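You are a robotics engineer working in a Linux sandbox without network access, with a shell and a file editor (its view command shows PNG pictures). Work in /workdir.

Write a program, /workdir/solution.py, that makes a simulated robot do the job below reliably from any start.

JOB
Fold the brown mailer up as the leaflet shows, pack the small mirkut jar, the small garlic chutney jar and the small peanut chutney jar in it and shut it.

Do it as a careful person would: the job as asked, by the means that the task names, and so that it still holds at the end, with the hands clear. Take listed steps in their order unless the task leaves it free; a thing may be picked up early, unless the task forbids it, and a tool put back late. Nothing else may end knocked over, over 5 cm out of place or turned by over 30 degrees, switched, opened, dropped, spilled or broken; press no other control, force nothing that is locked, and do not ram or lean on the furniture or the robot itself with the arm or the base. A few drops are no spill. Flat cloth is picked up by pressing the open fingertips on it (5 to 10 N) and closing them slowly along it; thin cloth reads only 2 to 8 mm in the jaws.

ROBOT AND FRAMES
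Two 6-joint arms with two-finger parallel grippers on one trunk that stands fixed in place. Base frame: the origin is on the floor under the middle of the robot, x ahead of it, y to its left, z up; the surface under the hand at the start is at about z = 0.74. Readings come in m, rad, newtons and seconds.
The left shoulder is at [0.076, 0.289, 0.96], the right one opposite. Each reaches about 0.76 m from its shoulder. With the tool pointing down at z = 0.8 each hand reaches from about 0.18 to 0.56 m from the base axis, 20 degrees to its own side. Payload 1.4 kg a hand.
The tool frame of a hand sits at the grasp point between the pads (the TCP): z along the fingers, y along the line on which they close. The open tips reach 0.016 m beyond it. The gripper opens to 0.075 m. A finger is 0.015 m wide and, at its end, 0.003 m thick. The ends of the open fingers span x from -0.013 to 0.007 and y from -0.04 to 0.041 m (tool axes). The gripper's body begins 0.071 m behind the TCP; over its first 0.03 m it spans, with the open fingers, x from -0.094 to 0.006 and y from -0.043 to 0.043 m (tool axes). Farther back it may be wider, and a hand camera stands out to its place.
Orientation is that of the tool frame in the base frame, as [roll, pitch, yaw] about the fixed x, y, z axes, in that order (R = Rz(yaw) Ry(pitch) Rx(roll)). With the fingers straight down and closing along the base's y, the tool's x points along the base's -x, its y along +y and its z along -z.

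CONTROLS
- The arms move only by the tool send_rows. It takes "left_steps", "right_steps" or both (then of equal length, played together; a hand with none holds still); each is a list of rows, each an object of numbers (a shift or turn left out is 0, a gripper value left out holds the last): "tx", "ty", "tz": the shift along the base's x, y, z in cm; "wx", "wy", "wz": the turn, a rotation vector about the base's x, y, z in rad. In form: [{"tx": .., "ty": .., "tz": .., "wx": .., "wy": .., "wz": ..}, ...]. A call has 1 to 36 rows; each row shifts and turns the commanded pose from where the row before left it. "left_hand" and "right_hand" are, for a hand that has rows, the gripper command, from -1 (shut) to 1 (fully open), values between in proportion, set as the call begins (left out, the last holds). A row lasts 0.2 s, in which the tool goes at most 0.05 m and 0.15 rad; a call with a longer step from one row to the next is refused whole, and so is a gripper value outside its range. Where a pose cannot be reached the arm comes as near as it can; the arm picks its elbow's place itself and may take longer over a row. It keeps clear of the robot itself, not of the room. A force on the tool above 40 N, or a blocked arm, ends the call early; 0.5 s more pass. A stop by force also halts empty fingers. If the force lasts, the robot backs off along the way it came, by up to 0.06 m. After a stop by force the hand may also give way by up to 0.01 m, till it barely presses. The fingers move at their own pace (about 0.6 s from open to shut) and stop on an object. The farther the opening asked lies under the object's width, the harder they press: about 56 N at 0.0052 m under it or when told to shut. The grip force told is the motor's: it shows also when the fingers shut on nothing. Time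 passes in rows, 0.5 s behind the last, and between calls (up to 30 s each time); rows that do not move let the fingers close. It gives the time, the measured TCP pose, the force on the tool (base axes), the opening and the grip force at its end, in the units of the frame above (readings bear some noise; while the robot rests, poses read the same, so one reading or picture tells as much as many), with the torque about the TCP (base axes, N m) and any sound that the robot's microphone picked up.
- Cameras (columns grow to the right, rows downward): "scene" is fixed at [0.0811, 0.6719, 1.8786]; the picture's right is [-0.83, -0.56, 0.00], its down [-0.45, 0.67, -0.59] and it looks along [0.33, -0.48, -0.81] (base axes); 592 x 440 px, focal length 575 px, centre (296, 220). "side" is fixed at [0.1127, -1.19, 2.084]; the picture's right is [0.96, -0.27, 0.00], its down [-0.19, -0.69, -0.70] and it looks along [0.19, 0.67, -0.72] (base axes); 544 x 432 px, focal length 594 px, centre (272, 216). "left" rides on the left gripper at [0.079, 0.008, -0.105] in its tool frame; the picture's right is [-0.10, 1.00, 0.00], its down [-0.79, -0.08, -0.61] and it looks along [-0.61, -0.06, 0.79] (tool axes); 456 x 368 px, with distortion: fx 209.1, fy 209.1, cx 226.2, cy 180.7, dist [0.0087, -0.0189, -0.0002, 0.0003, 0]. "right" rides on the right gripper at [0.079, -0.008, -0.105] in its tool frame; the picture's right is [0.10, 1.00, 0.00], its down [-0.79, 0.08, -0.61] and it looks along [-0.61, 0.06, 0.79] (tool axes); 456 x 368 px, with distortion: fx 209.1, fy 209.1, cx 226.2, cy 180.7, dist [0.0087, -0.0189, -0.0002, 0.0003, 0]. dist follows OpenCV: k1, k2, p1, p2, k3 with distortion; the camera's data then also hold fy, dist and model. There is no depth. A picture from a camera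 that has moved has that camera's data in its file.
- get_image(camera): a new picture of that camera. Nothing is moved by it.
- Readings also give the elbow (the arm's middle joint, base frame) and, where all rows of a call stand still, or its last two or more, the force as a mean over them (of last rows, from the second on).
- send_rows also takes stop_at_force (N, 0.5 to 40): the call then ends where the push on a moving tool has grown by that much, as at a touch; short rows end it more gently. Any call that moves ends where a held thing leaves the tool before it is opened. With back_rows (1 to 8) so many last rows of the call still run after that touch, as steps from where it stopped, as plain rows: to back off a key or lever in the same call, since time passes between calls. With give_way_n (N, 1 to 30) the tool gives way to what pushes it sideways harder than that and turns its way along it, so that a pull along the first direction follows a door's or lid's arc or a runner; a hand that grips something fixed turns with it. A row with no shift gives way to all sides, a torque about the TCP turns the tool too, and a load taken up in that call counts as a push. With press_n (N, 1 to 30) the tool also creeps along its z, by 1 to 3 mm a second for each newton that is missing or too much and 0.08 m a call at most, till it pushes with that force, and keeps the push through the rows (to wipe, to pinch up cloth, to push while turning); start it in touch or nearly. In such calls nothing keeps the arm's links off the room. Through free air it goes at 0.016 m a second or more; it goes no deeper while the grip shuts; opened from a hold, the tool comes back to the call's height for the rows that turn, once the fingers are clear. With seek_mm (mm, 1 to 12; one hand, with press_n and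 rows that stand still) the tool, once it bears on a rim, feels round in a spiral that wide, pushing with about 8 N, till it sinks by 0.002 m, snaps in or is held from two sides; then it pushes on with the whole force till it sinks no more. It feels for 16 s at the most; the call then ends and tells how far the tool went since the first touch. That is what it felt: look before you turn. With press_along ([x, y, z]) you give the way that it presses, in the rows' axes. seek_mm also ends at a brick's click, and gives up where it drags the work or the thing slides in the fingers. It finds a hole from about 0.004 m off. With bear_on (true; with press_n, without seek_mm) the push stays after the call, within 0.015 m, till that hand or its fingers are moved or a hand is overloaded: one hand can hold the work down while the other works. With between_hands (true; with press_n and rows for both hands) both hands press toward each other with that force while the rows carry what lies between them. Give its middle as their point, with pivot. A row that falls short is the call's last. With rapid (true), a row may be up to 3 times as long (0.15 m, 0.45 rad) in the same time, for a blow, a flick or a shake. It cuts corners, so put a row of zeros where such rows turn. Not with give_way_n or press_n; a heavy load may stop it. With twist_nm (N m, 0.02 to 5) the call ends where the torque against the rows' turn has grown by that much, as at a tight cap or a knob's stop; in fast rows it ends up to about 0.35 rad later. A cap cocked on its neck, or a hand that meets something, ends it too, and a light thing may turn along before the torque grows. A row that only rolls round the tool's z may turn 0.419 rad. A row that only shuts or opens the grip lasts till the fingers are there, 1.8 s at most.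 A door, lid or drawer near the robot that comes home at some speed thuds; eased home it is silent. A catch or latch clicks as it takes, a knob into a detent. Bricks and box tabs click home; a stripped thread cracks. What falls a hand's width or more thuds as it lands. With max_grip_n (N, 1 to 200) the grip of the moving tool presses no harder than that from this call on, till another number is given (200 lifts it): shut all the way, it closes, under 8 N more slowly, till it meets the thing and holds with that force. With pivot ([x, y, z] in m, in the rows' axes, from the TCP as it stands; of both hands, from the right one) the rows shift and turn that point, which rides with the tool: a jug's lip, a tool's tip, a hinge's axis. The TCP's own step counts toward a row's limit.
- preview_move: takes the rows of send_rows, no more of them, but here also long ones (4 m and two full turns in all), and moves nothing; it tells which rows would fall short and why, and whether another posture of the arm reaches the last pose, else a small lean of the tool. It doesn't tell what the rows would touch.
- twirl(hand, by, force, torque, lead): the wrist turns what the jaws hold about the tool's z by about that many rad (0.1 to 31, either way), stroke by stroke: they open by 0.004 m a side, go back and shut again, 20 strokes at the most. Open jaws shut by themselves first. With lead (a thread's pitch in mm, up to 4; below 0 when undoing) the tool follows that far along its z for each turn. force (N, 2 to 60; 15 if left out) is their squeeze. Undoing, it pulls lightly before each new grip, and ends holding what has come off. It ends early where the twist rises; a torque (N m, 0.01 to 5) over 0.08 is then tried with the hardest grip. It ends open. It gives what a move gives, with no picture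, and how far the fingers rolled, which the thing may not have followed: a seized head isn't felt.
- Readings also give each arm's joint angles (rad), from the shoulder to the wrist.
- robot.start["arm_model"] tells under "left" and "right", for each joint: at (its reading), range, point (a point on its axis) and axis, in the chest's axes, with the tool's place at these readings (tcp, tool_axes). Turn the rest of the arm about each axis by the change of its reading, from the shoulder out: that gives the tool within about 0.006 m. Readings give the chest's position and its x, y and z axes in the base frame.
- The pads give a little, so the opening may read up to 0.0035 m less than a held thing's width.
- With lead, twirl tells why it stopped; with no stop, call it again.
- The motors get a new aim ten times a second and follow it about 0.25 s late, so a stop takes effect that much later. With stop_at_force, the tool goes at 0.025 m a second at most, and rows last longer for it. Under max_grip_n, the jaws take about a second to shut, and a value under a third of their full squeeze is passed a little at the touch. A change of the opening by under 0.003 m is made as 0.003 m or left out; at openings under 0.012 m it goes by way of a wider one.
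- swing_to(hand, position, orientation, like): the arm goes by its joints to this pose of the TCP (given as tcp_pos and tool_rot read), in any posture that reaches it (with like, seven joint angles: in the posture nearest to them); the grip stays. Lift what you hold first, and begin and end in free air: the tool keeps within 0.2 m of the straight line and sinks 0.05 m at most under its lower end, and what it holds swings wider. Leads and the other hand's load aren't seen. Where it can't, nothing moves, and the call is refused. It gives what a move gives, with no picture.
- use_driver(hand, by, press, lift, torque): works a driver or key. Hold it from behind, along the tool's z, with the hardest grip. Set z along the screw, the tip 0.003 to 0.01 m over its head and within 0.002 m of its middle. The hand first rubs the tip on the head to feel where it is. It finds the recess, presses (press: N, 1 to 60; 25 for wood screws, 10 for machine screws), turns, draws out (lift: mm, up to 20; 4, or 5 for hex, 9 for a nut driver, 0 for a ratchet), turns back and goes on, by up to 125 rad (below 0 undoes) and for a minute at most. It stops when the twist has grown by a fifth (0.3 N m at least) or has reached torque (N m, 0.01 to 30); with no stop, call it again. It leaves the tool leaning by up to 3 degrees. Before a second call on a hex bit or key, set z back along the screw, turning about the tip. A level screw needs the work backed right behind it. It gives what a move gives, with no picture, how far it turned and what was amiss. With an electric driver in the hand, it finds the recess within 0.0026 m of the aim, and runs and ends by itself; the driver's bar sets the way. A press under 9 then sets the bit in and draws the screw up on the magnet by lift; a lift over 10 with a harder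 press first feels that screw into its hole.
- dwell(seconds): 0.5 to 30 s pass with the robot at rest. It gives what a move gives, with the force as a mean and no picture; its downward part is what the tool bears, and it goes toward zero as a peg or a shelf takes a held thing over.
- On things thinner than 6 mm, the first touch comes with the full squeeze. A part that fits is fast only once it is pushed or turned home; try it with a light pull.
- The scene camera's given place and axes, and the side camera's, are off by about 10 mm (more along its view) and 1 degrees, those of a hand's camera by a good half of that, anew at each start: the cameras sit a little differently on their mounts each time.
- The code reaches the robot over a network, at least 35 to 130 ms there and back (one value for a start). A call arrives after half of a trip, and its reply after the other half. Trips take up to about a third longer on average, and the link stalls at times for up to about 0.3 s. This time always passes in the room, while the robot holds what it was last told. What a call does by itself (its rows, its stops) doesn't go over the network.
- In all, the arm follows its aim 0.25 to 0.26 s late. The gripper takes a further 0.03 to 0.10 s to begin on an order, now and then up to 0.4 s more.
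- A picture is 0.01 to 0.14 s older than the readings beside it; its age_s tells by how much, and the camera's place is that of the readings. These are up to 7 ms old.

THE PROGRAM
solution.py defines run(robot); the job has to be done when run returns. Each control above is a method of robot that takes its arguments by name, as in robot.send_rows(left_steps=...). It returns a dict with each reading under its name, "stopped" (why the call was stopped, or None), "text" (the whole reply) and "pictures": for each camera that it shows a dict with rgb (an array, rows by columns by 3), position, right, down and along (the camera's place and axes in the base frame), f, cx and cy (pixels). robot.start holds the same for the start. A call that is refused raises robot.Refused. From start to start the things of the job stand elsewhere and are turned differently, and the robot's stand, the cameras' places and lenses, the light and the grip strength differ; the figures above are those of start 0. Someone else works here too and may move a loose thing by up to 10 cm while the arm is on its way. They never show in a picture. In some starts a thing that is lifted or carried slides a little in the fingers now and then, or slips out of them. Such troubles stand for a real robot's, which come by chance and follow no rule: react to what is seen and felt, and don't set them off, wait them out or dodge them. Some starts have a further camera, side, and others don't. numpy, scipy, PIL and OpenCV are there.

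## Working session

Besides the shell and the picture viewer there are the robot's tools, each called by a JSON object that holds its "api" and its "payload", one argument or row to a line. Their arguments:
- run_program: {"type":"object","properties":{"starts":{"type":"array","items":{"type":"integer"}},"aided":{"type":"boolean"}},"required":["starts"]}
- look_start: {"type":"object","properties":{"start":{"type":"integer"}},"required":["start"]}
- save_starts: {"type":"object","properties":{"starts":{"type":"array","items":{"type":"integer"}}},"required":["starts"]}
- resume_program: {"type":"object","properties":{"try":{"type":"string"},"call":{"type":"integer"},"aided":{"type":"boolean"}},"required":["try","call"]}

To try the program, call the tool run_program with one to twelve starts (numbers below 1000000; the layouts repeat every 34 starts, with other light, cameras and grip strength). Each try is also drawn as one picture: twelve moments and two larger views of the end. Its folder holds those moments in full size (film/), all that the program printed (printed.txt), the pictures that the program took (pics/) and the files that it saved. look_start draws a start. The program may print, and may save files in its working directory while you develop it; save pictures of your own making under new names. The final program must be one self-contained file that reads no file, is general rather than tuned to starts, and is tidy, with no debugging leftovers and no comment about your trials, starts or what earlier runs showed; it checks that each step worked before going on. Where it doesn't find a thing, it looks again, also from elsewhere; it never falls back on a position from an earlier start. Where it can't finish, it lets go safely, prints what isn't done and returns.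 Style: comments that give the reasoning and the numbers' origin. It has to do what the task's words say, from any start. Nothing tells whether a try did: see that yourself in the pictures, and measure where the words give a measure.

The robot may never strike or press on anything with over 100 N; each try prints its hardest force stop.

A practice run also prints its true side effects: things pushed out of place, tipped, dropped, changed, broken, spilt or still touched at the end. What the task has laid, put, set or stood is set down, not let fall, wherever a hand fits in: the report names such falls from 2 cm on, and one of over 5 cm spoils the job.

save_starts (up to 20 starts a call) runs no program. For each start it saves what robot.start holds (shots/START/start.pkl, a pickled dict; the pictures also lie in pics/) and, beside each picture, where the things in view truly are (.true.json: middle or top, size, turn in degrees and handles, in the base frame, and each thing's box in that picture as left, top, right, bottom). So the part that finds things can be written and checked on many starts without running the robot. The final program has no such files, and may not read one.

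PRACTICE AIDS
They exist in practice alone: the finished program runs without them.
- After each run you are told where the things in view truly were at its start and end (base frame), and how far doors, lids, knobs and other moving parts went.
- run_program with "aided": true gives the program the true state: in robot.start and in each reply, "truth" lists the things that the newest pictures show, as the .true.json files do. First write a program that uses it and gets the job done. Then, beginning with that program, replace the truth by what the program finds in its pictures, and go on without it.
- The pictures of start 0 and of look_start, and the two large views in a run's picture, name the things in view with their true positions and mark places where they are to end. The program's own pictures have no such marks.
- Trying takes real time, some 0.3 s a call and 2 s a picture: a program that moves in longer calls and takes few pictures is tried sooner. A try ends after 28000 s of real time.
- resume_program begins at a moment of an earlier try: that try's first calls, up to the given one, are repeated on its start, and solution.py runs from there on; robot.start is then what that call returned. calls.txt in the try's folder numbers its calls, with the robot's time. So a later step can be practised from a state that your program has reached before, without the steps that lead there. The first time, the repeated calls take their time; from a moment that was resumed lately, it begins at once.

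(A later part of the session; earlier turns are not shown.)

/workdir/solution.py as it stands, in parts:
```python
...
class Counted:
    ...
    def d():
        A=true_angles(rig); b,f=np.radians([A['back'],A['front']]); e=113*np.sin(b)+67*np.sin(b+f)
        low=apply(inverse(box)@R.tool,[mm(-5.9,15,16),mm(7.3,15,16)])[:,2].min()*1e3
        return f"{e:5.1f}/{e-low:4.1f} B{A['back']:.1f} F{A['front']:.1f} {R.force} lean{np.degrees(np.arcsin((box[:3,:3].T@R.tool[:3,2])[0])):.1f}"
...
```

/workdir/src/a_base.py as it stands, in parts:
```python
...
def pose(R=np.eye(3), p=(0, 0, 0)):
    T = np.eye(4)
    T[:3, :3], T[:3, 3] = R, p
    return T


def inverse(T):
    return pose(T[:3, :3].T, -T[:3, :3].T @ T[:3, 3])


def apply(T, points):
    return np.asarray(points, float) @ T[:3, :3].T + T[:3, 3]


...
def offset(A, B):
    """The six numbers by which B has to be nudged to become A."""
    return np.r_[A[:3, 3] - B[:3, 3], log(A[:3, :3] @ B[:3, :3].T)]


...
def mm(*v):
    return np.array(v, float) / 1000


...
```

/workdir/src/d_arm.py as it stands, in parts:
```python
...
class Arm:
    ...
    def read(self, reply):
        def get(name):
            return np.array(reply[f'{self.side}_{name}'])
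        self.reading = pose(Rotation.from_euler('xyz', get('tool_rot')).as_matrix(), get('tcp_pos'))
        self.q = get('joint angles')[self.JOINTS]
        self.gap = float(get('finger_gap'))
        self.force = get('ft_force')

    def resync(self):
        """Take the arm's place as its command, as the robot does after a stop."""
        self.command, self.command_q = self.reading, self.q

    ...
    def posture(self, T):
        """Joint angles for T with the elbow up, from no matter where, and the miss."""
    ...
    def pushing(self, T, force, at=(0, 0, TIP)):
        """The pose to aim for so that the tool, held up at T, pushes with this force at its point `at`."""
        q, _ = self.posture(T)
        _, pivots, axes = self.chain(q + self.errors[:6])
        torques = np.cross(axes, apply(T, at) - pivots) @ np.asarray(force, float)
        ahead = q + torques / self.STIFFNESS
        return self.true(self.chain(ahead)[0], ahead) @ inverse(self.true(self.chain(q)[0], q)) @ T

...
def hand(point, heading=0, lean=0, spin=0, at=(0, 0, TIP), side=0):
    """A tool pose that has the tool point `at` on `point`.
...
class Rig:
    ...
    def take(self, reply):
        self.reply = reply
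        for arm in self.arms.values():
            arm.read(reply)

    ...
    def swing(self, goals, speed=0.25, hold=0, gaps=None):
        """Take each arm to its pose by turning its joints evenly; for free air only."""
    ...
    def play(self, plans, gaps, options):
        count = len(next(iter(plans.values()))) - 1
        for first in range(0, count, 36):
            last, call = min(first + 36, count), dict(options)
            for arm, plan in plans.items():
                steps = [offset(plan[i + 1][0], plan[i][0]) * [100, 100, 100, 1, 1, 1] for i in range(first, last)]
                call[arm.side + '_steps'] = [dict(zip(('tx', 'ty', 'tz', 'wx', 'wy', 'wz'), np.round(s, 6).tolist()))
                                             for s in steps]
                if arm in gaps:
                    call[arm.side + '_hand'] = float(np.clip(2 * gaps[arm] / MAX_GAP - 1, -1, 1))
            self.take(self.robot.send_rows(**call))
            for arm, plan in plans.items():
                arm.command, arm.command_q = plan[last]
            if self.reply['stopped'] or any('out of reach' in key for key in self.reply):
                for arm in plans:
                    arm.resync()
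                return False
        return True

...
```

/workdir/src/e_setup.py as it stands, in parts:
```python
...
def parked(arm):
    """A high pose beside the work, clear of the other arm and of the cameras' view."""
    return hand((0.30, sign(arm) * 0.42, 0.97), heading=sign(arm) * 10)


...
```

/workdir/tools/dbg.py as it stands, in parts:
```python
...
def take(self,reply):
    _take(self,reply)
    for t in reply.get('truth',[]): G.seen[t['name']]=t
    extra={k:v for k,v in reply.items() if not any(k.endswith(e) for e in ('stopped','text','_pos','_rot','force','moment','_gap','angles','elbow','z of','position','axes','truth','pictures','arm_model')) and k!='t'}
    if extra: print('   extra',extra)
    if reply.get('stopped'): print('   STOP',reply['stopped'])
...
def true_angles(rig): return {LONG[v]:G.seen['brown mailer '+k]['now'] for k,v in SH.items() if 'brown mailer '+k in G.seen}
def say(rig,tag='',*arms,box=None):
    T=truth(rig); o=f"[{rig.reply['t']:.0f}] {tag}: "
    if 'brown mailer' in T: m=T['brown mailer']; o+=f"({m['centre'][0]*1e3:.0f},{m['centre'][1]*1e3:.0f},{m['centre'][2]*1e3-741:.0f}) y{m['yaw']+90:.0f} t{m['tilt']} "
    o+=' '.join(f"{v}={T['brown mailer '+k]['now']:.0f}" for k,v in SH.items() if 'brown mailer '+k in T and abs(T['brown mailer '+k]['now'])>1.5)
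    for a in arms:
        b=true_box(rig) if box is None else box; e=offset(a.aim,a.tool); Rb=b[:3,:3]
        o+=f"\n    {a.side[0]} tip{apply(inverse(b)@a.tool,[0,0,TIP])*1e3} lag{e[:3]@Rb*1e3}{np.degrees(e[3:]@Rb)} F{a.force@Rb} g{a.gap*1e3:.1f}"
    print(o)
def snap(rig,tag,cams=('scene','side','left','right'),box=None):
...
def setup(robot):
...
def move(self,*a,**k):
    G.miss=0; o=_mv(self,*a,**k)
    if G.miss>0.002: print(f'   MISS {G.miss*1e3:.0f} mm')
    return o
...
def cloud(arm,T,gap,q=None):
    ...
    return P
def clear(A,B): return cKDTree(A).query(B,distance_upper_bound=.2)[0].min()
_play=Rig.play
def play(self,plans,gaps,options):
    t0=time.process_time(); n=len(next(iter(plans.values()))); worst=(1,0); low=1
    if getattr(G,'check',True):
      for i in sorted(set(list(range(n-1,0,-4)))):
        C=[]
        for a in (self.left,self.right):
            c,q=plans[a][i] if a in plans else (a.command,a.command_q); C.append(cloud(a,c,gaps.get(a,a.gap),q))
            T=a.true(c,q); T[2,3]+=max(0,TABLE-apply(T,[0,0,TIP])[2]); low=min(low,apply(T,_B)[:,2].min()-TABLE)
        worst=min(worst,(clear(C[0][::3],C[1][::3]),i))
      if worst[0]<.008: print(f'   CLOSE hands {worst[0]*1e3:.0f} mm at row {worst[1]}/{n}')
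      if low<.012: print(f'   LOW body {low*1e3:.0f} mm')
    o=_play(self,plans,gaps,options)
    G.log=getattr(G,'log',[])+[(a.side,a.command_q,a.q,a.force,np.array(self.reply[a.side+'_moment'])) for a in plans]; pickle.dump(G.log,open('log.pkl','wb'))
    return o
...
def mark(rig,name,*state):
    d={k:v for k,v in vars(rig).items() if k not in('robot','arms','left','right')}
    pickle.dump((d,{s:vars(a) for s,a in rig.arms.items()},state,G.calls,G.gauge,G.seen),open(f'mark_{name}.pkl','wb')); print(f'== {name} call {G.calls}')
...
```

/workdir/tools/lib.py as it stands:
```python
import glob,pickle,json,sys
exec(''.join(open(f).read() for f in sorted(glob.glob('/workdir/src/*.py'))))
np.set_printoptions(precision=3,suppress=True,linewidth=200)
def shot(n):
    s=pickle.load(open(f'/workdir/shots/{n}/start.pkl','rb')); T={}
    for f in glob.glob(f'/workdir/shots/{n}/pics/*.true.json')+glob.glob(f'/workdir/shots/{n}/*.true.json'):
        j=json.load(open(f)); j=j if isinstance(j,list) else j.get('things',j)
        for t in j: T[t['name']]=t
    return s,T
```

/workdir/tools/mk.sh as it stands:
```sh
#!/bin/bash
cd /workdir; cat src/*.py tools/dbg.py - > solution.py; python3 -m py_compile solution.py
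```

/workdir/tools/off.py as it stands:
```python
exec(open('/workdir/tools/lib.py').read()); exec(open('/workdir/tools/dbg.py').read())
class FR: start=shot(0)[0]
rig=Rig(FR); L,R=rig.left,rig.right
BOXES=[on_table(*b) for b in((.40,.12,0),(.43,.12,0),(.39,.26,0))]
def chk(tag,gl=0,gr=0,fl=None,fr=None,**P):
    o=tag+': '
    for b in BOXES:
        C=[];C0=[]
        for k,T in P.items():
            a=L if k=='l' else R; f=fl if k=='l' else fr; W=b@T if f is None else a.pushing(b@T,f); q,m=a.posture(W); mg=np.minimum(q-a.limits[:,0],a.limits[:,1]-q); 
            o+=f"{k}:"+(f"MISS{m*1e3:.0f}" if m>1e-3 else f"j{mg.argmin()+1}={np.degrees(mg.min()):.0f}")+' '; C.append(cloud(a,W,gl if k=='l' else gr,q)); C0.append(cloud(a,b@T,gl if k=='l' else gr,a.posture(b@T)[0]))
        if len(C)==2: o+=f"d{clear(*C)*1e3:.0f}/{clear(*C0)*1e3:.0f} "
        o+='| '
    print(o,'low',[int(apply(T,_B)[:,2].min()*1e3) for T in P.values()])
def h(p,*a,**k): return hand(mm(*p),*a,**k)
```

{"api": "run_program", "payload": {
  "starts": [0],
  "aided": true
}}

```text
start 0: the program ran to its end; ended at 24 s after 24 calls; force stops 0; side effects: gift box back is still touched; picture: runs/027_start0/film.png
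truly, at the start (base frame, m): brown mailer middle [0.384, 0.118, 0.741], turned -84.0 degrees; small mirkut jar middle [0.551, -0.104, 0.766], turned -152.0 degrees; brown mailer inside top [0.388, 0.118, 0.743], turned -84.0 degrees; small garlic chutney jar middle [0.563, -0.185, 0.766], turned -152.0 degrees; small peanut chutney jar middle [0.575, -0.266, 0.766], turned -152.0 degrees; brown mailer front wall middle [0.295, 0.108, 0.741], turned to 0.0 degrees (shut 90.0, open 0.0); brown mailer right front ear middle [0.309, -0.011, 0.741], turned to -0.0 degrees (shut 90.0, open 0.0); brown mailer right outer wall middle [0.398, -0.014, 0.741], turned to -0.0 degrees (shut 90.0, open 0.0); brown mailer left front ear middle [0.283, 0.228, 0.741], turned to -0.0 degrees (shut 90.0, open 0.0); brown mailer right wall top middle [0.402, -0.05, 0.741], turned to 0.0 degrees (shut 90.0, open 0.0); brown mailer back wall middle [0.474, 0.127, 0.741], turned to -0.0 degrees (shut 90.0, open 0.0); brown mailer left outer wall middle [0.37, 0.249, 0.741], turned to -0.0 degrees (shut 90.0, open 0.0); brown mailer right back ear middle [0.485, 0.008, 0.741], turned to 0.0 degrees (shut 90.0, open 0.0); rice tin middle [0.365, -0.585, 0.762], turned -90.0 degrees; brown mailer right inner wall middle [0.406, -0.086, 0.741], turned to 0.0 degrees (shut 90.0, open 0.0); brown mailer left wall top middle [0.366, 0.286, 0.741], turned to 0.0 degrees (shut 90.0, open 0.0)
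truly, at the end (base frame, m): brown mailer middle [0.384, 0.117, 0.744], turned -84.0 degrees; small mirkut jar middle [0.551, -0.104, 0.766], turned -152.0 degrees; brown mailer inside top [0.388, 0.117, 0.745], turned -84.0 degrees; small garlic chutney jar middle [0.563, -0.185, 0.766], turned -152.0 degrees; small peanut chutney jar middle [0.575, -0.266, 0.766], turned -152.0 degrees; brown mailer back wall middle [0.474, 0.127, 0.741], turned to 2.2 degrees (shut 90.0, open 0.0); brown mailer lid middle [0.562, 0.137, 0.742], turned to 0.1 degrees (shut 90.0, open 0.0); brown mailer left back ear middle [0.459, 0.246, 0.742], turned to 0.1 degrees (shut 90.0, open 0.0); brown mailer left lid wing middle [0.549, 0.248, 0.742], turned to 0.1 degrees (shut 90.0, open 0.0); brown mailer right back ear middle [0.486, 0.008, 0.742], turned to 0.0 degrees (shut 90.0, open 0.0); brown mailer right lid wing middle [0.574, 0.026, 0.742], turned to 0.1 degrees (shut 90.0, open 0.0); brown mailer left outer wall middle [0.37, 0.248, 0.744], turned to 0.4 degrees (shut 90.0, open 0.0); brown mailer front wall middle [0.295, 0.107, 0.747], turned to -0.4 degrees (shut 90.0, open 0.0); brown mailer tuck flap middle [0.646, 0.146, 0.742], turned to -0.0 degrees (shut 90.0, open 0.0); brown mailer right front ear middle [0.31, -0.012, 0.747], turned to -0.0 degrees (shut 90.0, open 0.0); brown mailer right outer wall middle [0.399, -0.014, 0.744], turned to 0.4 degrees (shut 90.0, open 0.0)
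truly, parts that move: brown mailer front wall turns from 90 (shut) to 0 (open) degrees: 0 at the start, -0.4 to 11.9 on the way, -0.4 at the end; brown mailer right front ear turns from 90 (shut) to 0 (open) degrees: -0 at the start, -0 to -0 on the way, -0 at the end; brown mailer right outer wall turns from 90 (shut) to 0 (open) degrees: -0 at the start, -0 to 2.7 on the way, 0.4 at the end; brown mailer left front ear turns from 90 (shut) to 0 (open) degrees: -0 at the start, -0 to -0 on the way, -0 at the end; brown mailer right wall top turns from 90 (shut) to 0 (open) degrees: 0 at the start, 0 to 0 on the way, -0 at the end; brown mailer back wall turns from 90 (shut) to 0 (open) degrees: -0 at the start, -0 to 21.1 on the way, 2.2 at the end; brown mailer left outer wall turns from 90 (shut) to 0 (open) degrees: -0 at the start, -0 to 2.8 on the way, 0.4 at the end; brown mailer right back ear turns from 90 (shut) to 0 (open) degrees: 0 at the start, 0 to 0 on the way, 0 at the end
[10] down: (384,118,0) y6 t0 
    l tip[96.2  7.4 -2.7] lag[-107.4   42.5  -86.9][14.8 18.1 -4.3] F[ 4.   4.3 29.4] g0.0
 -0.0/-0.1 B-0.0 F-0.0 [-16.   -2.9   7.6] lean4.4
0  -0.0/-1.0 B-0.0 F-0.0 [-15.5  -4.7   1. ] lean4.3
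5   9.3/-2.3 B2.7 F0.7 [-14.3  -0.9  -5.7] lean4.2
10  26.8/-1.4 B6.9 F4.5 [-14.1  -2.8  -1.9] lean4.3
14  39.4/-0.5 B10.0 F7.2 [-18.4  -6.9   1.1] lean4.1
18  53.4/-0.6 B13.5 F10.3 [-17.7  -6.5   0.6] lean4.1
22  62.2/-0.8 B15.9 F11.9 [-10.9   2.1   0.7] lean4.4
28  77.2/-0.6 B21.1 F11.9 [-14.7  -6.9   1.2] lean5.9
36   6.4/-104.4 B2.2 F-0.4 [ 3.2  5.9 -1.6] lean19.0
45   6.4/-122.5 B2.2 F-0.4 [-5.2 -5.9 -0.6] lean20.1
55   6.4/-136.9 B2.2 F-0.4 [-1.9 -2.3 -2.2] lean21.1
[21] top: (384,117,3) y6 t2 B=2
    l tip[96.8  6.9 -2.6] lag[-107.9   42.9  -87. ][14.9 18.2 -4.3] F[ 4.5  4.8 29.5] g0.0
    r tip[ -4.3 -50.9 151.4] lag[ 1.4  0.1 -0.6][-0.2  0.   0.1] F[-2.1 -2.2 -2.2] g30.3
[24] rel: (384,117,3) y6 t2 B=2
== lifted call 24
```

```bash
cd /workdir
tools/mk.sh <<'E'
def run(robot):
    rig,box=setup(robot); L,R=rig.left,rig.right
    rng=np.random.default_rng(1); out=[]
    def rows(seq): return [dict(zip(('tx','ty','tz','wx','wy','wz'),np.round(offset(b,a)*[100,100,100,1,1,1],6).tolist())) for a,b in zip(seq,seq[1:])]
    rig.move({L:parked(L),R:parked(R)},speed=.22)
    while len(out)<150:
        a,s=((L,1),(R,-1))[len(out)%2]
        B=hand((.38,rng.uniform(-.1,.2),rng.uniform(.74,.88)),rng.uniform(-80,10)*s,rng.uniform(0,65),rng.choice([0,-90*s]))
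        if max(a.posture(B)[1],a.posture(pose(p=-.12*X)@B)[1])>1e-3: continue
        seq=[a.command,pose(p=.08*Z)@B,B]+[pose(p=-.01*k*X)@B for k in range(1,30)]
        try: r=robot.preview_move(**{a.side+'_steps':rows(seq)})
        except robot.Refused as e: out.append(None); continue
        out.append((a.side,B,r['text']))
    pickle.dump(out,open('probe.pkl','wb'))
E
```

```text
(no output)
```

{"api": "run_program", "payload": {
  "starts": [0],
  "aided": true
}}

```text
start 0: the program ran to its end; ended at 16 s after 151 calls; force stops 0; side effects: none; picture: runs/028_start0/film.png
truly, at the start (base frame, m): brown mailer middle [0.384, 0.118, 0.741], turned -84.0 degrees; small mirkut jar middle [0.551, -0.104, 0.766], turned -152.0 degrees; brown mailer inside top [0.388, 0.118, 0.743], turned -84.0 degrees; small garlic chutney jar middle [0.563, -0.185, 0.766], turned -152.0 degrees; small peanut chutney jar middle [0.575, -0.266, 0.766], turned -152.0 degrees; brown mailer front wall middle [0.295, 0.108, 0.741], turned to 0.0 degrees (shut 90.0, open 0.0); brown mailer right front ear middle [0.309, -0.011, 0.741], turned to -0.0 degrees (shut 90.0, open 0.0); brown mailer right outer wall middle [0.398, -0.014, 0.741], turned to -0.0 degrees (shut 90.0, open 0.0); brown mailer left front ear middle [0.283, 0.228, 0.741], turned to -0.0 degrees (shut 90.0, open 0.0); brown mailer right wall top middle [0.402, -0.05, 0.741], turned to 0.0 degrees (shut 90.0, open 0.0); brown mailer back wall middle [0.474, 0.127, 0.741], turned to -0.0 degrees (shut 90.0, open 0.0); brown mailer left outer wall middle [0.37, 0.249, 0.741], turned to -0.0 degrees (shut 90.0, open 0.0); brown mailer right back ear middle [0.485, 0.008, 0.741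], turned to 0.0 degrees (shut 90.0, open 0.0); rice tin middle [0.365, -0.585, 0.762], turned -90.0 degrees; brown mailer right inner wall middle [0.406, -0.086, 0.741], turned to 0.0 degrees (shut 90.0, open 0.0); brown mailer left wall top middle [0.366, 0.286, 0.741], turned to 0.0 degrees (shut 90.0, open 0.0)
truly, at the end (base frame, m): brown mailer middle [0.384, 0.118, 0.741], turned -84.0 degrees; small mirkut jar middle [0.551, -0.104, 0.766], turned -152.0 degrees; brown mailer inside top [0.388, 0.118, 0.743], turned -84.0 degrees; small garlic chutney jar middle [0.563, -0.185, 0.766], turned -152.0 degrees; small peanut chutney jar middle [0.575, -0.266, 0.766], turned -152.0 degrees; brown mailer left inner wall middle [0.362, 0.322, 0.741], turned to 0.0 degrees (shut 90.0, open 0.0); rice tin middle [0.365, -0.585, 0.762], turned -90.0 degrees; brown mailer left wall top middle [0.366, 0.286, 0.741], turned to 0.0 degrees (shut 90.0, open 0.0); brown mailer left outer wall middle [0.37, 0.249, 0.741], turned to -0.0 degrees (shut 90.0, open 0.0); brown mailer left front ear middle [0.283, 0.228, 0.741], turned to -0.0 degrees (shut 90.0, open 0.0); top lunch tin middle [0.505, -0.585, 0.762], turned -90.0 degrees; brown mailer left back ear middle [0.459, 0.246, 0.741], turned to 0.0 degrees (shut 90.0, open 0.0); brown mailer left lid wing middle [0.55, 0.248, 0.741], turned to 0.0 degrees (shut 90.0, open 0.0); brown mailer front wall middle [0.295, 0.108, 0.741], turned to 0.0 degrees (shut 90.0, open 0.0); jar tray middle [0.563, -0.185, 0.747], turned -82.0 degrees; brown mailer right inner wall middle [0.406, -0.086, 0.741], turned to 0.0 degrees (shut 90.0, open 0.0)
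truly, parts that move: brown mailer front wall turns from 90 (shut) to 0 (open) degrees: 0 at the start, 0 to 0 on the way, 0 at the end; brown mailer right front ear turns from 90 (shut) to 0 (open) degrees: -0 at the start, -0 to -0 on the way, -0 at the end; brown mailer right outer wall turns from 90 (shut) to 0 (open) degrees: -0 at the start, -0 to -0 on the way, -0 at the end; brown mailer left front ear turns from 90 (shut) to 0 (open) degrees: -0 at the start, -0 to -0 on the way, -0 at the end; brown mailer right wall top turns from 90 (shut) to 0 (open) degrees: 0 at the start, 0 to 0 on the way, 0 at the end; brown mailer back wall turns from 90 (shut) to 0 (open) degrees: -0 at the start, -0 to -0 on the way, -0 at the end; brown mailer left outer wall turns from 90 (shut) to 0 (open) degrees: -0 at the start, -0 to -0 on the way, -0 at the end; brown mailer right back ear turns from 90 (shut) to 0 (open) degrees: 0 at the start, 0 to 0 on the way, 0 at the end
```

```bash
cd /workdir && cat > /tmp/t.py <<'E'
exec(open('tools/off.py').read())
import re,collections
out=pickle.load(open('runs/028_start0/probe.pkl','rb'))
D=[];why=collections.Counter()
for o in out:
    if o is None: continue
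    s,B,t=o; a=rig.arms[s]
    m=re.search(r'would fall short: [^(]*\(row (\d+): ([^;]*); short by ([\d.]+) m',t)
    if not m: continue
    why[m[2]]+=1
    if int(m[1])<4 or 'body' not in m[2]: continue
    Bk=pose(p=-(.01*(int(m[1])-2)-float(m[3]))*X)@B; D.append(cloud(a,Bk,.075,a.posture(Bk)[0]))
print(why)
def sd(P,x): # rounded box about the z axis
    q=np.abs(P[:,:2])-np.abs(x[:2]); return np.linalg.norm(np.maximum(q,0),axis=1)+np.minimum(q.max(1),0)-x[2]
for x0 in ([.05,.05,.06],[.1,.15,.01],[.01,.01,.13]):
    r=least_squares(lambda x:[sd(P,x).min() for P in D],x0,loss='soft_l1',f_scale=.003); print(r.x*1e3,np.sort(r.fun)[::4]*1e3)
print(np.array([P[sd(P,r.x).argmin()] for P in D])[::4]*1e3)
E
python3 /tmp/t.py
```

```text
Counter({"the arm would meet the robot's body": 141, 'joint 4 at its end (1 is at the shoulder)': 4, "the arm can't take that pose from this posture": 2, 'joint 3 at its end (1 is at the shoulder)': 1})
[172.2 284.6 -87.8] [-84.3 -84.3 -33.5 -29.5 -24.8 -22.2 -21.  -19.6 -14.7 -12.8 -12.   -9.4  -8.9  -7.8  -6.4  -4.4  -2.1  -0.9   0.9   2.    5.1   6.1   7.6   8.6   9.8  11.1  12.3  13.3  14.6  16.   17.4  20.5  23.3
  28.   34.4  38.5]
[100.6 243.8 -22.2] [-78.4 -78.4 -29.8 -26.  -23.8 -23.  -21.  -20.2 -15.5 -13.1 -10.6  -9.   -7.5  -6.8  -5.5  -3.   -1.9  -0.6   0.8   2.3   3.8   5.2   7.    7.7   8.5  11.1  11.6  12.9  14.1  16.   17.6  19.3  21.9
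  26.5  34.4  44.1]
[  0.  198.9  76.2] [-76.1 -76.1 -30.6 -26.1 -23.8 -22.4 -21.3 -18.  -15.2 -13.9 -11.4  -9.4  -7.5  -5.5  -4.6  -3.7  -1.9  -0.7   0.4   2.1   3.6   5.9   6.5   6.9   7.7  10.4  13.4  13.9  15.2  16.4  18.9  20.9  23.6
  28.8  36.7  46.4]
[[  53.5  257.9 1092.7]
 [  70.   -28.9  879. ]
 [  65.3 -209.7 1218. ]
 [  60.9 -242.3 1148.6]
 [  55.2  254.3 1237.4]
 [  89.5  154.6 1194.1]
 [  61.7  239.6 1162.1]
 [  55.2  242.2 1201.2]
 [  51.4  217.6 1190.3]
 [  49.2  212.2 1225.4]
 [  41.9  270.6 1145.6]
 [  95.   161.2 1196.1]
 [  74.   207.6 1220.2]
 [  57.   242.5 1228.4]
 [  93.1   31.4  882.8]
 [  91.4  192.2 1199.3]
 [ 115.6  193.9  931.4]
 [  53.6  262.3 1245.9]
 [  91.6 -204.3 1211.9]
 [  45.5 -200.8 1227.3]
 [  52.  -205.3 1061.6]
 [  46.   214.5 1167.3]
 [ 119.9  173.2  898.4]
 [  76.9  176.9 1223.1]
 [  46.3  197.  1069.5]
 [  76.9 -165.5 1184.5]
 [  42.6 -186.4 1200.1]
 [  85.5 -160.7 1194.3]
 [  53.5 -230.7 1204.3]
 [  62.1  -63.8  910.4]
 [  54.7 -203.4 1206.2]
 [ 122.6  -82.2 1104.5]
 [  89.9 -169.5 1206.8]
 [  96.7 -169.4 1186.3]
 [  71.5 -196.3 1197.8]
 [  83.  -165.2 1206.2]]
```

```bash
cd /workdir && cat > /tmp/t.py <<'E'
exec(open('tools/off.py').read())
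import re
out=pickle.load(open('runs/028_start0/probe.pkl','rb'))
D=[];Q=[]
for o in out:
    if o is None: continue
    s,B,t=o; a=rig.arms[s]
    m=re.search(r'would fall short: [^(]*\(row (\d+): ([^;]*); short by ([\d.]+) m',t)
    if not m or int(m[1])<4 or 'body' not in m[2]: continue
    Bk=pose(p=-(.01*(int(m[1])-2)-float(m[3]))*X)@B; q=a.posture(Bk)[0]; P=cloud(a,Bk,.075,q); P[:,1]=np.abs(P[:,1]); D.append(P[::2]); Q.append(q)
# frontier: min x over all boundary configurations in (|y|,z) cells
A=np.vstack(D); ys=np.arange(0,.40,.03); zs=np.arange(.72,1.25,.04)
print('   ',np.round(ys*1e3).astype(int))
for z in zs[::-1]:
    r=[]
    for y in ys:
        k=(A[:,1]>=y)&(A[:,1]<y+.03)&(A[:,2]>=z)&(A[:,2]<z+.04); r.append(int(A[k,0].min()*1e3) if k.any() else 0)
    print(int(z*1e3),np.array(r))
E
python3 /tmp/t.py
```

```text
    [  0  30  60  90 120 150 180 210 240 270 300 330 360 390]
1240 [ 0  0  0  0  0 66 44 40 40 25 27 -5  7  0]
1200 [  0  76  73  36  13  15  16  18  20   1 -49 -43 -32   0]
1160 [ 28  31   7   8   4   7  10  15  24  -9 -36 -53 -38 -13]
1120 [ -1  -8 -11  -6   1  11  16  19  38   4 -12  -6   0 -14]
1080 [ -5 -12 -11  -7   6  44  60  45  35  25  20   7  -6 -21]
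1040 [-24 -16 -15  -8   2  11  49  39  38  28  14   7   0  10]
1000 [-14 -18 -18 -14 -16   2  50  42  43  49  46   0   0   0]
960 [-24 -31 -32   4   3  49  51  52  60 149 157   0   0   0]
920 [-20 -27 -27  15  62  73  83  89 103 139 148   0   0   0]
880 [-22 -28 -29  24  68  77  69  98 100 115 244   0   0   0]
840 [-13 -19 -20  68  87  78  72 141 157 162 158   0   0   0]
800 [151 152 158 158 156 150 160 157 170 164 179   0   0   0]
760 [144 148 146 136 142 145 146 168 234   0   0   0   0   0]
720 [141 138 139 134 138 138 141 256   0   0   0   0   0   0]
```

View /workdir/runs/027_start0/film.png

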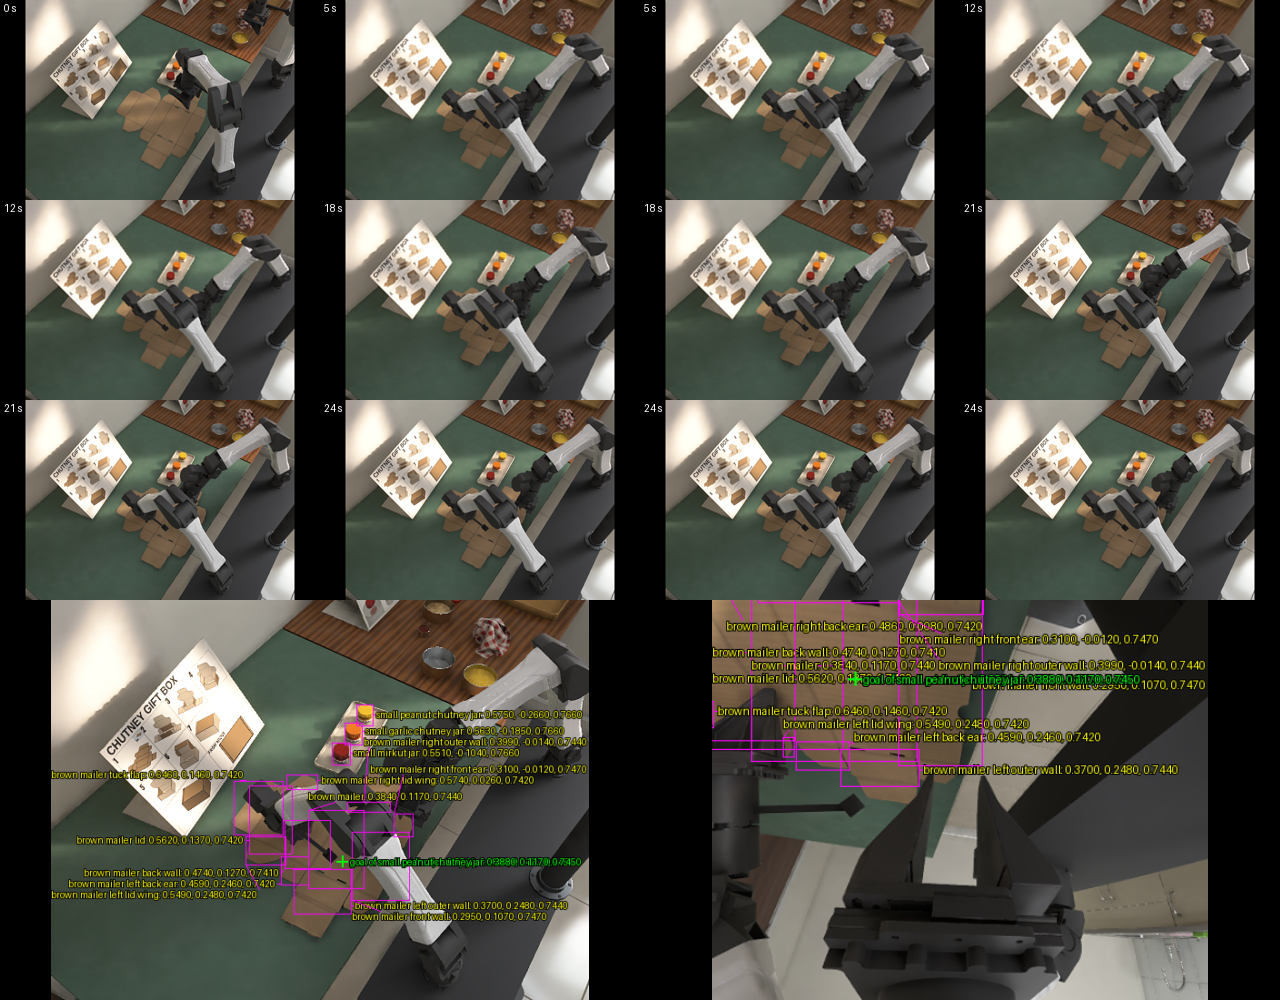

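```bash
cd /workdir && python3 - <<'E'
s=open('tools/dbg.py').read()
s=s.replace("def clear(A,B):","def deck(P): return np.maximum(P[:,0]-.15,P[:,2]-.845).min()\ndef clear(A,B):")
s=s.replace("        worst=min(worst,(clear(","        dk=min(dk,deck(C[0]),deck(C[1]))\n        worst=min(worst,(clear(").replace("worst=(1,0); low=1","worst=(1,0); low=dk=1").replace("      if low<.012:","      if dk<.01: print(f'   DECK {dk*1e3:.0f} mm')\n      if low<.012:")
open('tools/dbg.py','w').write(s)
s=open('tools/off.py').read()
s=s.replace("        if len(C)==2:","        dk=min(map(deck,C))\n        if dk<.02: o+=f'DECK{dk*1e3:.0f} '\n        if len(C)==2:").replace("((.40,.12,0),(.43,.12,0),(.39,.26,0))","((.39,.12,0),(.43,.12,0),(.39,.18,0))")
open('tools/off.py','w').write(s)
E
cat > /tmp/t.py <<'E'
exec(open('tools/off.py').read())
low=mm(0,37.5,16)
for hd in (20,40):
  for hold in ((h((25,0,3),0,5,0,side=-25),(-2,-4,-18)),):
    for p,lean in (((-100,-40,3),55),((-95,-40,25),50),((-75,-40,40),35),((-50,-40,45),25),((-25,-40,30),15),((-12,-40,20),10)):
      for side in (0,20): chk(f'hd{hd} s{side} {p} l{lean}',0,.075 if lean>30 else .02,hold[1],(3,0,0),l=hold[0],r=h(p,hd,lean,90,at=low if lean>30 else mm(0,10,16),side=side))
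E
python3 /tmp/t.py
```

```text
hd20 s0 (-100, -40, 3) l55: l:j4=64 r:j5=44 DECK2 d23/25 | l:j4=57 r:j5=48 DECK19 d24/25 | l:j4=62 r:j5=43 DECK2 d20/25 |  low [59, 45]
hd20 s20 (-100, -40, 3) l55: l:j4=64 r:j4=38 DECK6 d43/41 | l:j4=57 r:j4=39 d43/41 | l:j4=62 r:j4=49 DECK6 d40/41 |  low [59, 41]
hd20 s0 (-95, -40, 25) l50: l:j4=64 r:j5=48 d31/19 | l:j4=57 r:j5=52 d37/19 | l:j4=62 r:j5=47 d27/19 |  low [59, 74]
hd20 s20 (-95, -40, 25) l50: l:j4=64 r:j3=44 d41/38 | l:j4=57 r:j3=48 d42/38 | l:j4=62 r:j6=59 d38/38 |  low [59, 69]
hd20 s0 (-75, -40, 40) l35: l:j4=64 r:j5=61 d26/3 | l:j4=57 r:j6=63 d26/3 | l:j4=62 r:j5=60 d21/3 |  low [59, 105]
hd20 s20 (-75, -40, 40) l35: l:j4=64 r:j3=59 d31/32 | l:j4=57 r:j6=55 d35/32 | l:j4=62 r:j6=62 d26/32 |  low [59, 99]
hd20 s0 (-50, -40, 45) l25: l:j4=64 r:j4=62 d17/1 | l:j4=57 r:j4=61 d9/1 | l:j4=62 r:j4=50 d15/1 |  low [59, 106]
hd20 s20 (-50, -40, 45) l25: l:j4=64 r:j6=59 d31/34 | l:j4=57 r:j6=56 d34/34 | l:j4=62 r:j6=63 d27/34 |  low [59, 100]
hd20 s0 (-25, -40, 30) l15: l:j4=64 r:j4=48 d1/0 | l:j4=57 r:j4=44 d2/0 | l:j4=62 r:j4=32 d0/0 |  low [59, 102]
hd20 s20 (-25, -40, 30) l15: l:j4=64 r:j6=57 d18/24 | l:j4=57 r:j6=54 d21/24 | l:j4=62 r:j4=61 d14/24 |  low [59, 95]
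hd20 s0 (-12, -40, 20) l10: l:j4=64 r:j4=40 d0/0 | l:j4=57 r:j4=33 d0/0 | l:j4=62 r:MISS8 d0/0 |  low [59, 96]
hd20 s20 (-12, -40, 20) l10: l:j4=64 r:j6=56 d12/6 | l:j4=57 r:j6=53 d11/6 | l:j4=62 r:j4=52 d8/6 |  low [59, 88]
hd40 s0 (-100, -40, 3) l55: l:j4=64 r:j3=45 DECK4 d40/35 | l:j4=57 r:j6=43 d39/35 | l:j4=62 r:j6=49 DECK5 d36/35 |  low [59, 45]
hd40 s20 (-100, -40, 3) l55: l:j4=64 r:j4=31 d36/43 | l:j4=57 r:j4=34 d36/43 | l:j4=62 r:j4=40 d33/43 |  low [59, 41]
hd40 s0 (-95, -40, 25) l50: l:j4=64 r:j6=48 d35/22 | l:j4=57 r:j6=44 d36/22 | l:j4=62 r:j6=50 d32/22 |  low [59, 74]
hd40 s20 (-95, -40, 25) l50: l:j4=64 r:j3=39 d33/34 | l:j4=57 r:j6=37 d35/34 | l:j4=62 r:j6=43 d30/34 |  low [59, 69]
hd40 s0 (-75, -40, 40) l35: l:j4=64 r:j6=48 d16/7 | l:j4=57 r:j6=44 d23/7 | l:j4=62 r:j6=51 d11/7 |  low [59, 105]
hd40 s20 (-75, -40, 40) l35: l:j4=64 r:j6=41 d19/22 | l:j4=57 r:j6=37 d26/22 | l:j4=62 r:j6=44 d13/22 |  low [59, 99]
hd40 s0 (-50, -40, 45) l25: l:j4=64 r:j6=47 d24/13 | l:j4=57 r:j6=43 d24/13 | l:j4=62 r:j6=50 d20/13 |  low [59, 106]
hd40 s20 (-50, -40, 45) l25: l:j4=64 r:j6=39 d28/39 | l:j4=57 r:j6=35 d29/39 | l:j4=62 r:j6=43 d23/39 |  low [59, 100]
hd40 s0 (-25, -40, 30) l15: l:j4=64 r:j6=44 d2/1 | l:j4=57 r:j6=40 d3/1 | l:j4=62 r:j4=43 d1/1 |  low [59, 102]
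hd40 s20 (-25, -40, 30) l15: l:j4=64 r:j6=37 d18/28 | l:j4=57 r:j6=33 d18/28 | l:j4=62 r:j6=41 d13/28 |  low [59, 95]
hd40 s0 (-12, -40, 20) l10: l:j4=64 r:j6=42 d0/0 | l:j4=57 r:j6=39 d0/0 | l:j4=62 r:j4=29 d1/0 |  low [59, 96]
hd40 s20 (-12, -40, 20) l10: l:j4=64 r:j6=35 d10/11 | l:j4=57 r:j6=32 d13/11 | l:j4=62 r:j6=40 d5/11 |  low [59, 88]
```

```bash
cd /workdir && tools/mk.sh <<'E'
def run(robot):
    rig,box=setup(robot); L,R=rig.left,rig.right
    V=lambda *f: box[:3,:3]@np.array(f,float)
    H=lambda p,*a,**k: box@hand(mm(*p),*a,**k)
    up=lambda T,z: pose(p=z*Z/1e3)@T
    pad=mm(0,15,16)
    hold=H((105,5,3),0,10,0,side=-30)
    W=lambda x,z,lean=3: H((x,-45,z),0,lean,90,at=pad,side=22)
    rig.swing({L:up(hold,50),R:W(-135,50)},gaps={L:0,R:.03})
    rig.move({L:up(hold,8),R:W(-133,10)},speed=.1)
    rig.move({L:hold,R:W(-133,2)},speed=.03)
    def arc(a,n,t):
        c,s=np.cos(np.radians(a)),np.sin(np.radians(a))
        return R.pushing(W(56.5-180*c,180*s+2,3+max(0,a-25)*.5),V(n*c+t*s,1,-n*s+t*c),pad)
    rig.move({L:L.pushing(hold,V(-7,-5,-28)),R:arc(0,0,-5)},speed=.06,hold=1); say(rig,'down',L)
    def d():
        A=true_angles(rig); b,f=np.radians([A['back'],A['front']]); e=113*np.sin(b)+67*np.sin(b+f)
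        low=apply(inverse(box)@R.tool,[mm(-5.9,15,16),mm(7.3,15,16)])[:,2].min()*1e3
        return f"{e:5.1f}/{e-low:4.1f} B{A['back']:.1f} F{A['front']:.1f}"
    rig.move({R:[arc(0,14,-6),arc(0,14,-1),arc(5,14,1),arc(14,14,2.5),arc(24,14,3)]},speed=.06,hold=10); print(d())
    rig.move({R:[arc(14,12,1),arc(5,6,0),W(-140,15),W(-135,2)]},speed=.08); print(d())
    rig.move({R:[arc(0,0,-5),arc(0,10,-5),arc(0,10,-1)]},speed=.06); print(d())
    for a,n,t in ((10,10,2),(20,10,3),(30,9,3),(40,7,2),(50,5,2)):
        rig.move({R:arc(a,n,t)},speed=.08); print(a,d())
    rig.move({R:[]},hold=5);print(d())
    rig.move({R:[arc(30,2,0),W(-150,40)]},speed=.1,hold=2); say(rig,'rel'); snap(rig,'rel',('scene','side'))
    mark(rig,'lifted',box)
    low=mm(0,37.5,16)
    F=lambda x,z,lean,at=low,side=25: H((x,-45,z),25,lean,90,at=at,side=side)
    rig.move({R:[F(-150,20,50),F(-140,10,55),F(-95,8,55)]},speed=.12,gaps={R:.075}); say(rig,'under',R,box=box)
    hold2=H((25,10,3),0,5,0,side=-25)
    rig.move({L:[hold,up(hold,50),up(hold2,50),up(hold2,15)]},speed=.12); say(rig,'over',R,box=box); snap(rig,'over',('scene','side'))
    rig.move({L:[hold2,L.pushing(hold2,V(-3,-4,-22))]},speed=.04,hold=1); say(rig,'pressed',R,L,box=box); snap(rig,'pressed',('scene','side'))
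    for x,z,lean,g in ((-95,28,50,75),(-75,42,35,60),(-50,48,25,30),(-25,36,15,30),(-12,22,10,30)):
        at=mm(0,g/2,16); rig.move({R:R.pushing(F(x,z,lean,at),V(3*z/50,0,-3*(x+56)/50),at)},speed=.08,gaps={R:g/1e3}); say(rig,f'{x}',R,box=box)
    rig.move({R:[]},hold=15); say(rig,'held'); snap(rig,'held',('scene','side'))
    rig.move({R:[F(-50,55,20,at),F(-110,70,20,at)]},speed=.1,hold=2); say(rig,'free'); snap(rig,'free',('scene','side'))
    mark(rig,'front',box)
E
```

```text
(no output)
```

{"api": "run_program", "payload": {
  "starts": [0],
  "aided": true
}}

```text
start 0: the program ran to its end; ended at 54 s after 34 calls; force stops 0; side effects: none; picture: runs/029_start0/film.png
truly, at the start (base frame, m): brown mailer middle [0.384, 0.118, 0.741], turned -84.0 degrees; small mirkut jar middle [0.551, -0.104, 0.766], turned -152.0 degrees; brown mailer inside top [0.388, 0.118, 0.743], turned -84.0 degrees; small garlic chutney jar middle [0.563, -0.185, 0.766], turned -152.0 degrees; small peanut chutney jar middle [0.575, -0.266, 0.766], turned -152.0 degrees; brown mailer front wall middle [0.295, 0.108, 0.741], turned to 0.0 degrees (shut 90.0, open 0.0); brown mailer right front ear middle [0.309, -0.011, 0.741], turned to -0.0 degrees (shut 90.0, open 0.0); brown mailer right outer wall middle [0.398, -0.014, 0.741], turned to -0.0 degrees (shut 90.0, open 0.0); brown mailer left front ear middle [0.283, 0.228, 0.741], turned to -0.0 degrees (shut 90.0, open 0.0); brown mailer right wall top middle [0.402, -0.05, 0.741], turned to 0.0 degrees (shut 90.0, open 0.0); brown mailer back wall middle [0.474, 0.127, 0.741], turned to -0.0 degrees (shut 90.0, open 0.0); brown mailer left outer wall middle [0.37, 0.249, 0.741], turned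 to -0.0 degrees (shut 90.0, open 0.0); brown mailer right back ear middle [0.485, 0.008, 0.741], turned to 0.0 degrees (shut 90.0, open 0.0); rice tin middle [0.365, -0.585, 0.762], turned -90.0 degrees; brown mailer right inner wall middle [0.406, -0.086, 0.741], turned to 0.0 degrees (shut 90.0, open 0.0); brown mailer left wall top middle [0.366, 0.286, 0.741], turned to 0.0 degrees (shut 90.0, open 0.0)
truly, at the end (base frame, m): brown mailer middle [0.384, 0.117, 0.744], turned -83.0 degrees; small mirkut jar middle [0.551, -0.104, 0.766], turned -152.0 degrees; brown mailer inside top [0.388, 0.117, 0.745], turned -83.0 degrees; small garlic chutney jar middle [0.563, -0.185, 0.766], turned -152.0 degrees; small peanut chutney jar middle [0.575, -0.266, 0.766], turned -152.0 degrees; brown mailer back wall middle [0.474, 0.127, 0.742], turned to 2.1 degrees (shut 90.0, open 0.0); brown mailer front wall middle [0.295, 0.107, 0.747], turned to 0.1 degrees (shut 90.0, open 0.0); brown mailer lid middle [0.562, 0.137, 0.742], turned to 0.1 degrees (shut 90.0, open 0.0); brown mailer right front ear middle [0.31, -0.013, 0.747], turned to -0.0 degrees (shut 90.0, open 0.0); brown mailer left back ear middle [0.459, 0.246, 0.742], turned to 0.1 degrees (shut 90.0, open 0.0); brown mailer right back ear middle [0.486, 0.007, 0.742], turned to 0.0 degrees (shut 90.0, open 0.0); brown mailer left lid wing middle [0.549, 0.248, 0.742], turned to 0.1 degrees (shut 90.0, open 0.0); brown mailer right outer wall middle [0.399, -0.014, 0.744], turned to 0.2 degrees (shut 90.0, open 0.0); brown mailer right lid wing middle [0.574, 0.026, 0.742], turned to 0.1 degrees (shut 90.0, open 0.0); brown mailer left outer wall middle [0.369, 0.248, 0.744], turned to 0.2 degrees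 (shut 90.0, open 0.0); brown mailer right wall top middle [0.404, -0.051, 0.744], turned to -0.0 degrees (shut 90.0, open 0.0)
truly, parts that move: brown mailer front wall turns from 90 (shut) to 0 (open) degrees: 0 at the start, -0.2 to 11.9 on the way, 0.1 at the end; brown mailer right front ear turns from 90 (shut) to 0 (open) degrees: -0 at the start, -0 to -0 on the way, -0 at the end; brown mailer right outer wall turns from 90 (shut) to 0 (open) degrees: -0 at the start, -0 to 2.4 on the way, 0.2 at the end; brown mailer left front ear turns from 90 (shut) to 0 (open) degrees: -0 at the start, -0 to -0 on the way, -0 at the end; brown mailer right wall top turns from 90 (shut) to 0 (open) degrees: 0 at the start, 0 to 0 on the way, -0 at the end; brown mailer back wall turns from 90 (shut) to 0 (open) degrees: -0 at the start, -0 to 18.7 on the way, 2.1 at the end; brown mailer left outer wall turns from 90 (shut) to 0 (open) degrees: -0 at the start, -0 to 2.5 on the way, 0.2 at the end; brown mailer right back ear turns from 90 (shut) to 0 (open) degrees: 0 at the start, 0 to 0 on the way, 0 at the end
[10] down: (384,118,0) y6 t0 
    l tip[96.8  7.4 -2.7] lag[-107.9   42.4  -86.8][15.  18.4 -4.3] F[ 2.2  4.4 29.5] g0.0
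 70.3/-0.6 B18.7 F11.9
  2.0/-0.9 B0.7 F-0.2
 -0.0/-1.1 B-0.0 F-0.0
10  26.8/-1.3 B8.2 F1.0
20  58.7/-1.0 B16.7 F6.3
30   5.1/-96.1 B1.6 F0.1
40   5.1/-113.7 B1.6 F0.1
50   5.1/-132.3 B1.6 F0.1
  5.1/-132.1 B1.6 F0.1
[32] rel: (384,117,2) y7 t2 B=2
== lifted call 16
   DECK -16 mm
   extra {'stops so far': 1, 'stopped in row 3 (right hand)': "the arm was blocked (arm near the robot's body); the commanded pose is now the measured one"}
   STOP stopped in row 3 (right hand): the arm was blocked (arm near the robot's body); the commanded pose is now the measured one
[33] under: (384,117,3) y7 t2 B=2
    r tip[-135.3  -47.    38.8] lag[0. 0. 0.][0. 0. 0.] F[-0.6 -0.8 -0.1] g75.0
   extra {'stops so far': 1}
[37] over: (384,117,3) y7 t2 B=2
    r tip[-134.9  -47.    38.9] lag[-0.3  0.  -0.1][-0.   0.1  0. ] F[ 0.6 -1.   0.1] g75.0
   extra {'stops so far': 1}
[41] pressed: (384,117,3) y7 t2 B=2
    r tip[-134.9  -47.    38.9] lag[-0.3  0.  -0.1][-0.   0.1  0. ] F[ 0.1 -0.  -0.8] g75.0
    l tip[90.3 -3.6 41.2] lag[-110.8   42.6  -91.2][14.7 19.9 -2.4] F[-1.4  1.5  0.4] g0.0
   extra {'stops so far': 1}
[43] -95: (384,117,3) y7 t2 B=2
    r tip[-56.7 -24.9  81.9] lag[-1.  -1.7 -1.1][-0.2 -0.3  0.2] F[-2.8 -0.3  3.8] g75.0
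   extra {'stops so far': 1}
[44] -75: (384,117,3) y7 t2 B=2
    r tip[-35.4 -30.   73.6] lag[2.6 0.5 3.8][ 0.3  0.2 -0.1] F[ 1.2  1.5 -0.3] g60.0
   extra {'stops so far': 1}
[45] -50: (384,117,3) y7 t2 B=2
    r tip[-21.8 -38.6  64.7] lag[ 3.9 -0.  -0.5][-0.1 -0.1 -0. ] F[-3.7 -3.  -1.4] g30.0
   extra {'stops so far': 1}
[46] -25: (384,117,3) y7 t2 B=2
    r tip[  0.2 -43.   39.9] lag[ 0.7  0.5 -0.9][-0.  -0.   0.4] F[-6.8 -4.   0.6] g30.0
   extra {'stops so far': 1}
[47] -12: (384,117,3) y7 t2 B=2
    r tip[  6.9 -45.7  18.9] lag[ 0.   1.1 -1.4][0.2 0.4 0.4] F[-4.7 -4.1  0.6] g30.0
   extra {'stops so far': 1}
[51] held: (384,117,3) y7 t2 B=2
   extra {'stops so far': 1}
[54] free: (384,117,3) y7 t2 B=2
== front call 34
```

```bash
cd /workdir
python3 - <<'E'
s=open('src/d_arm.py').read()
s=s.replace("                for arm in plans:\n                    arm.resync()","                for arm in self.arms.values():\n                    arm.resync()")
open('src/d_arm.py','w').write(s)
s=open('tools/dbg.py').read()
s=s.replace("('stopped','text',","('stopped','so far','text',")
open('tools/dbg.py','w').write(s)
E
cat > /tmp/t.py <<'E'
exec(open('tools/off.py').read())
hold=h((105,5,3),0,10,0,side=-30); f=(-5,-5,-24)
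def G_(b,a,side=25,Y=-50):
    b,a=np.radians([b,a]); return h((56.5-113*np.cos(b)-32*np.cos(a),Y,113*np.sin(b)+32*np.sin(a)),0,90-np.degrees(a),90,side=side)
for b,a in ((45,45),(55,55),(45,75),(35,90),(30,100)): chk(f'{b} {a}',0,.02,f,None,l=hold,r=G_(b,a))
hold=h((25,15,3),0,5,0,side=-25); f=(-2,-4,-18)
for b,a in ((0,90),(0,100),(0,110)): chk(f'{b} {a}',0,.02,f,None,l=hold,r=G_(b,a))
for p,lean in (((-25,-50,30),0),((-12,-50,20),0),((-12,-50,20),10)): chk(f'{p}',0,.03,f,None,l=hold,r=h(p,0,lean,90,at=mm(0,15,16),side=28))
E
python3 /tmp/t.py
```

```text
45 45: l:j4=53 r:j3=53 d105/95 | l:j4=45 r:j3=57 d93/95 | l:j4=51 r:j5=62 d97/95 |  low [51, 123]
55 55: l:j4=53 r:j3=63 d84/95 | l:j4=45 r:j3=69 d76/95 | l:j4=51 r:j5=72 d65/82 |  low [51, 153]
45 75: l:j4=53 r:j4=63 d74/83 | l:j4=45 r:j4=60 d68/85 | l:j4=51 r:j4=57 d51/64 |  low [51, 163]
35 90: l:j4=53 r:j4=49 d66/73 | l:j4=45 r:j4=44 d63/76 | l:j4=51 r:j4=43 d53/58 |  low [51, 156]
30 100: l:j4=53 r:j4=39 d62/68 | l:j4=45 r:j4=31 d59/70 | l:j4=51 r:j4=31 d55/56 |  low [51, 143]
0 90: l:j4=64 r:j4=64 d48/39 | l:j4=57 r:j4=58 d49/39 | l:j4=61 r:j4=57 d44/39 |  low [59, 92]
0 100: l:j4=64 r:j4=51 d40/26 | l:j4=57 r:j4=44 d42/26 | l:j4=61 r:j4=44 d38/26 |  low [59, 87]
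0 110: l:j4=64 r:j4=37 d38/19 | l:j4=57 r:j4=26 d40/19 | l:j4=61 r:j4=28 d32/19 |  low [59, 79]
(-25, -50, 30): l:j4=64 r:j4=62 d47/30 | l:j4=57 r:j4=55 d48/30 | l:j4=61 r:j4=55 d42/30 |  low [59, 82]
(-12, -50, 20): l:j4=64 r:j4=61 d43/23 | l:j4=57 r:j4=54 d44/23 | l:j4=61 r:j4=54 d38/23 |  low [59, 72]
(-12, -50, 20): l:j4=64 r:j4=74 d45/28 | l:j4=57 r:j4=68 d46/28 | l:j4=61 r:j2=66 d40/28 |  low [59, 71]
```

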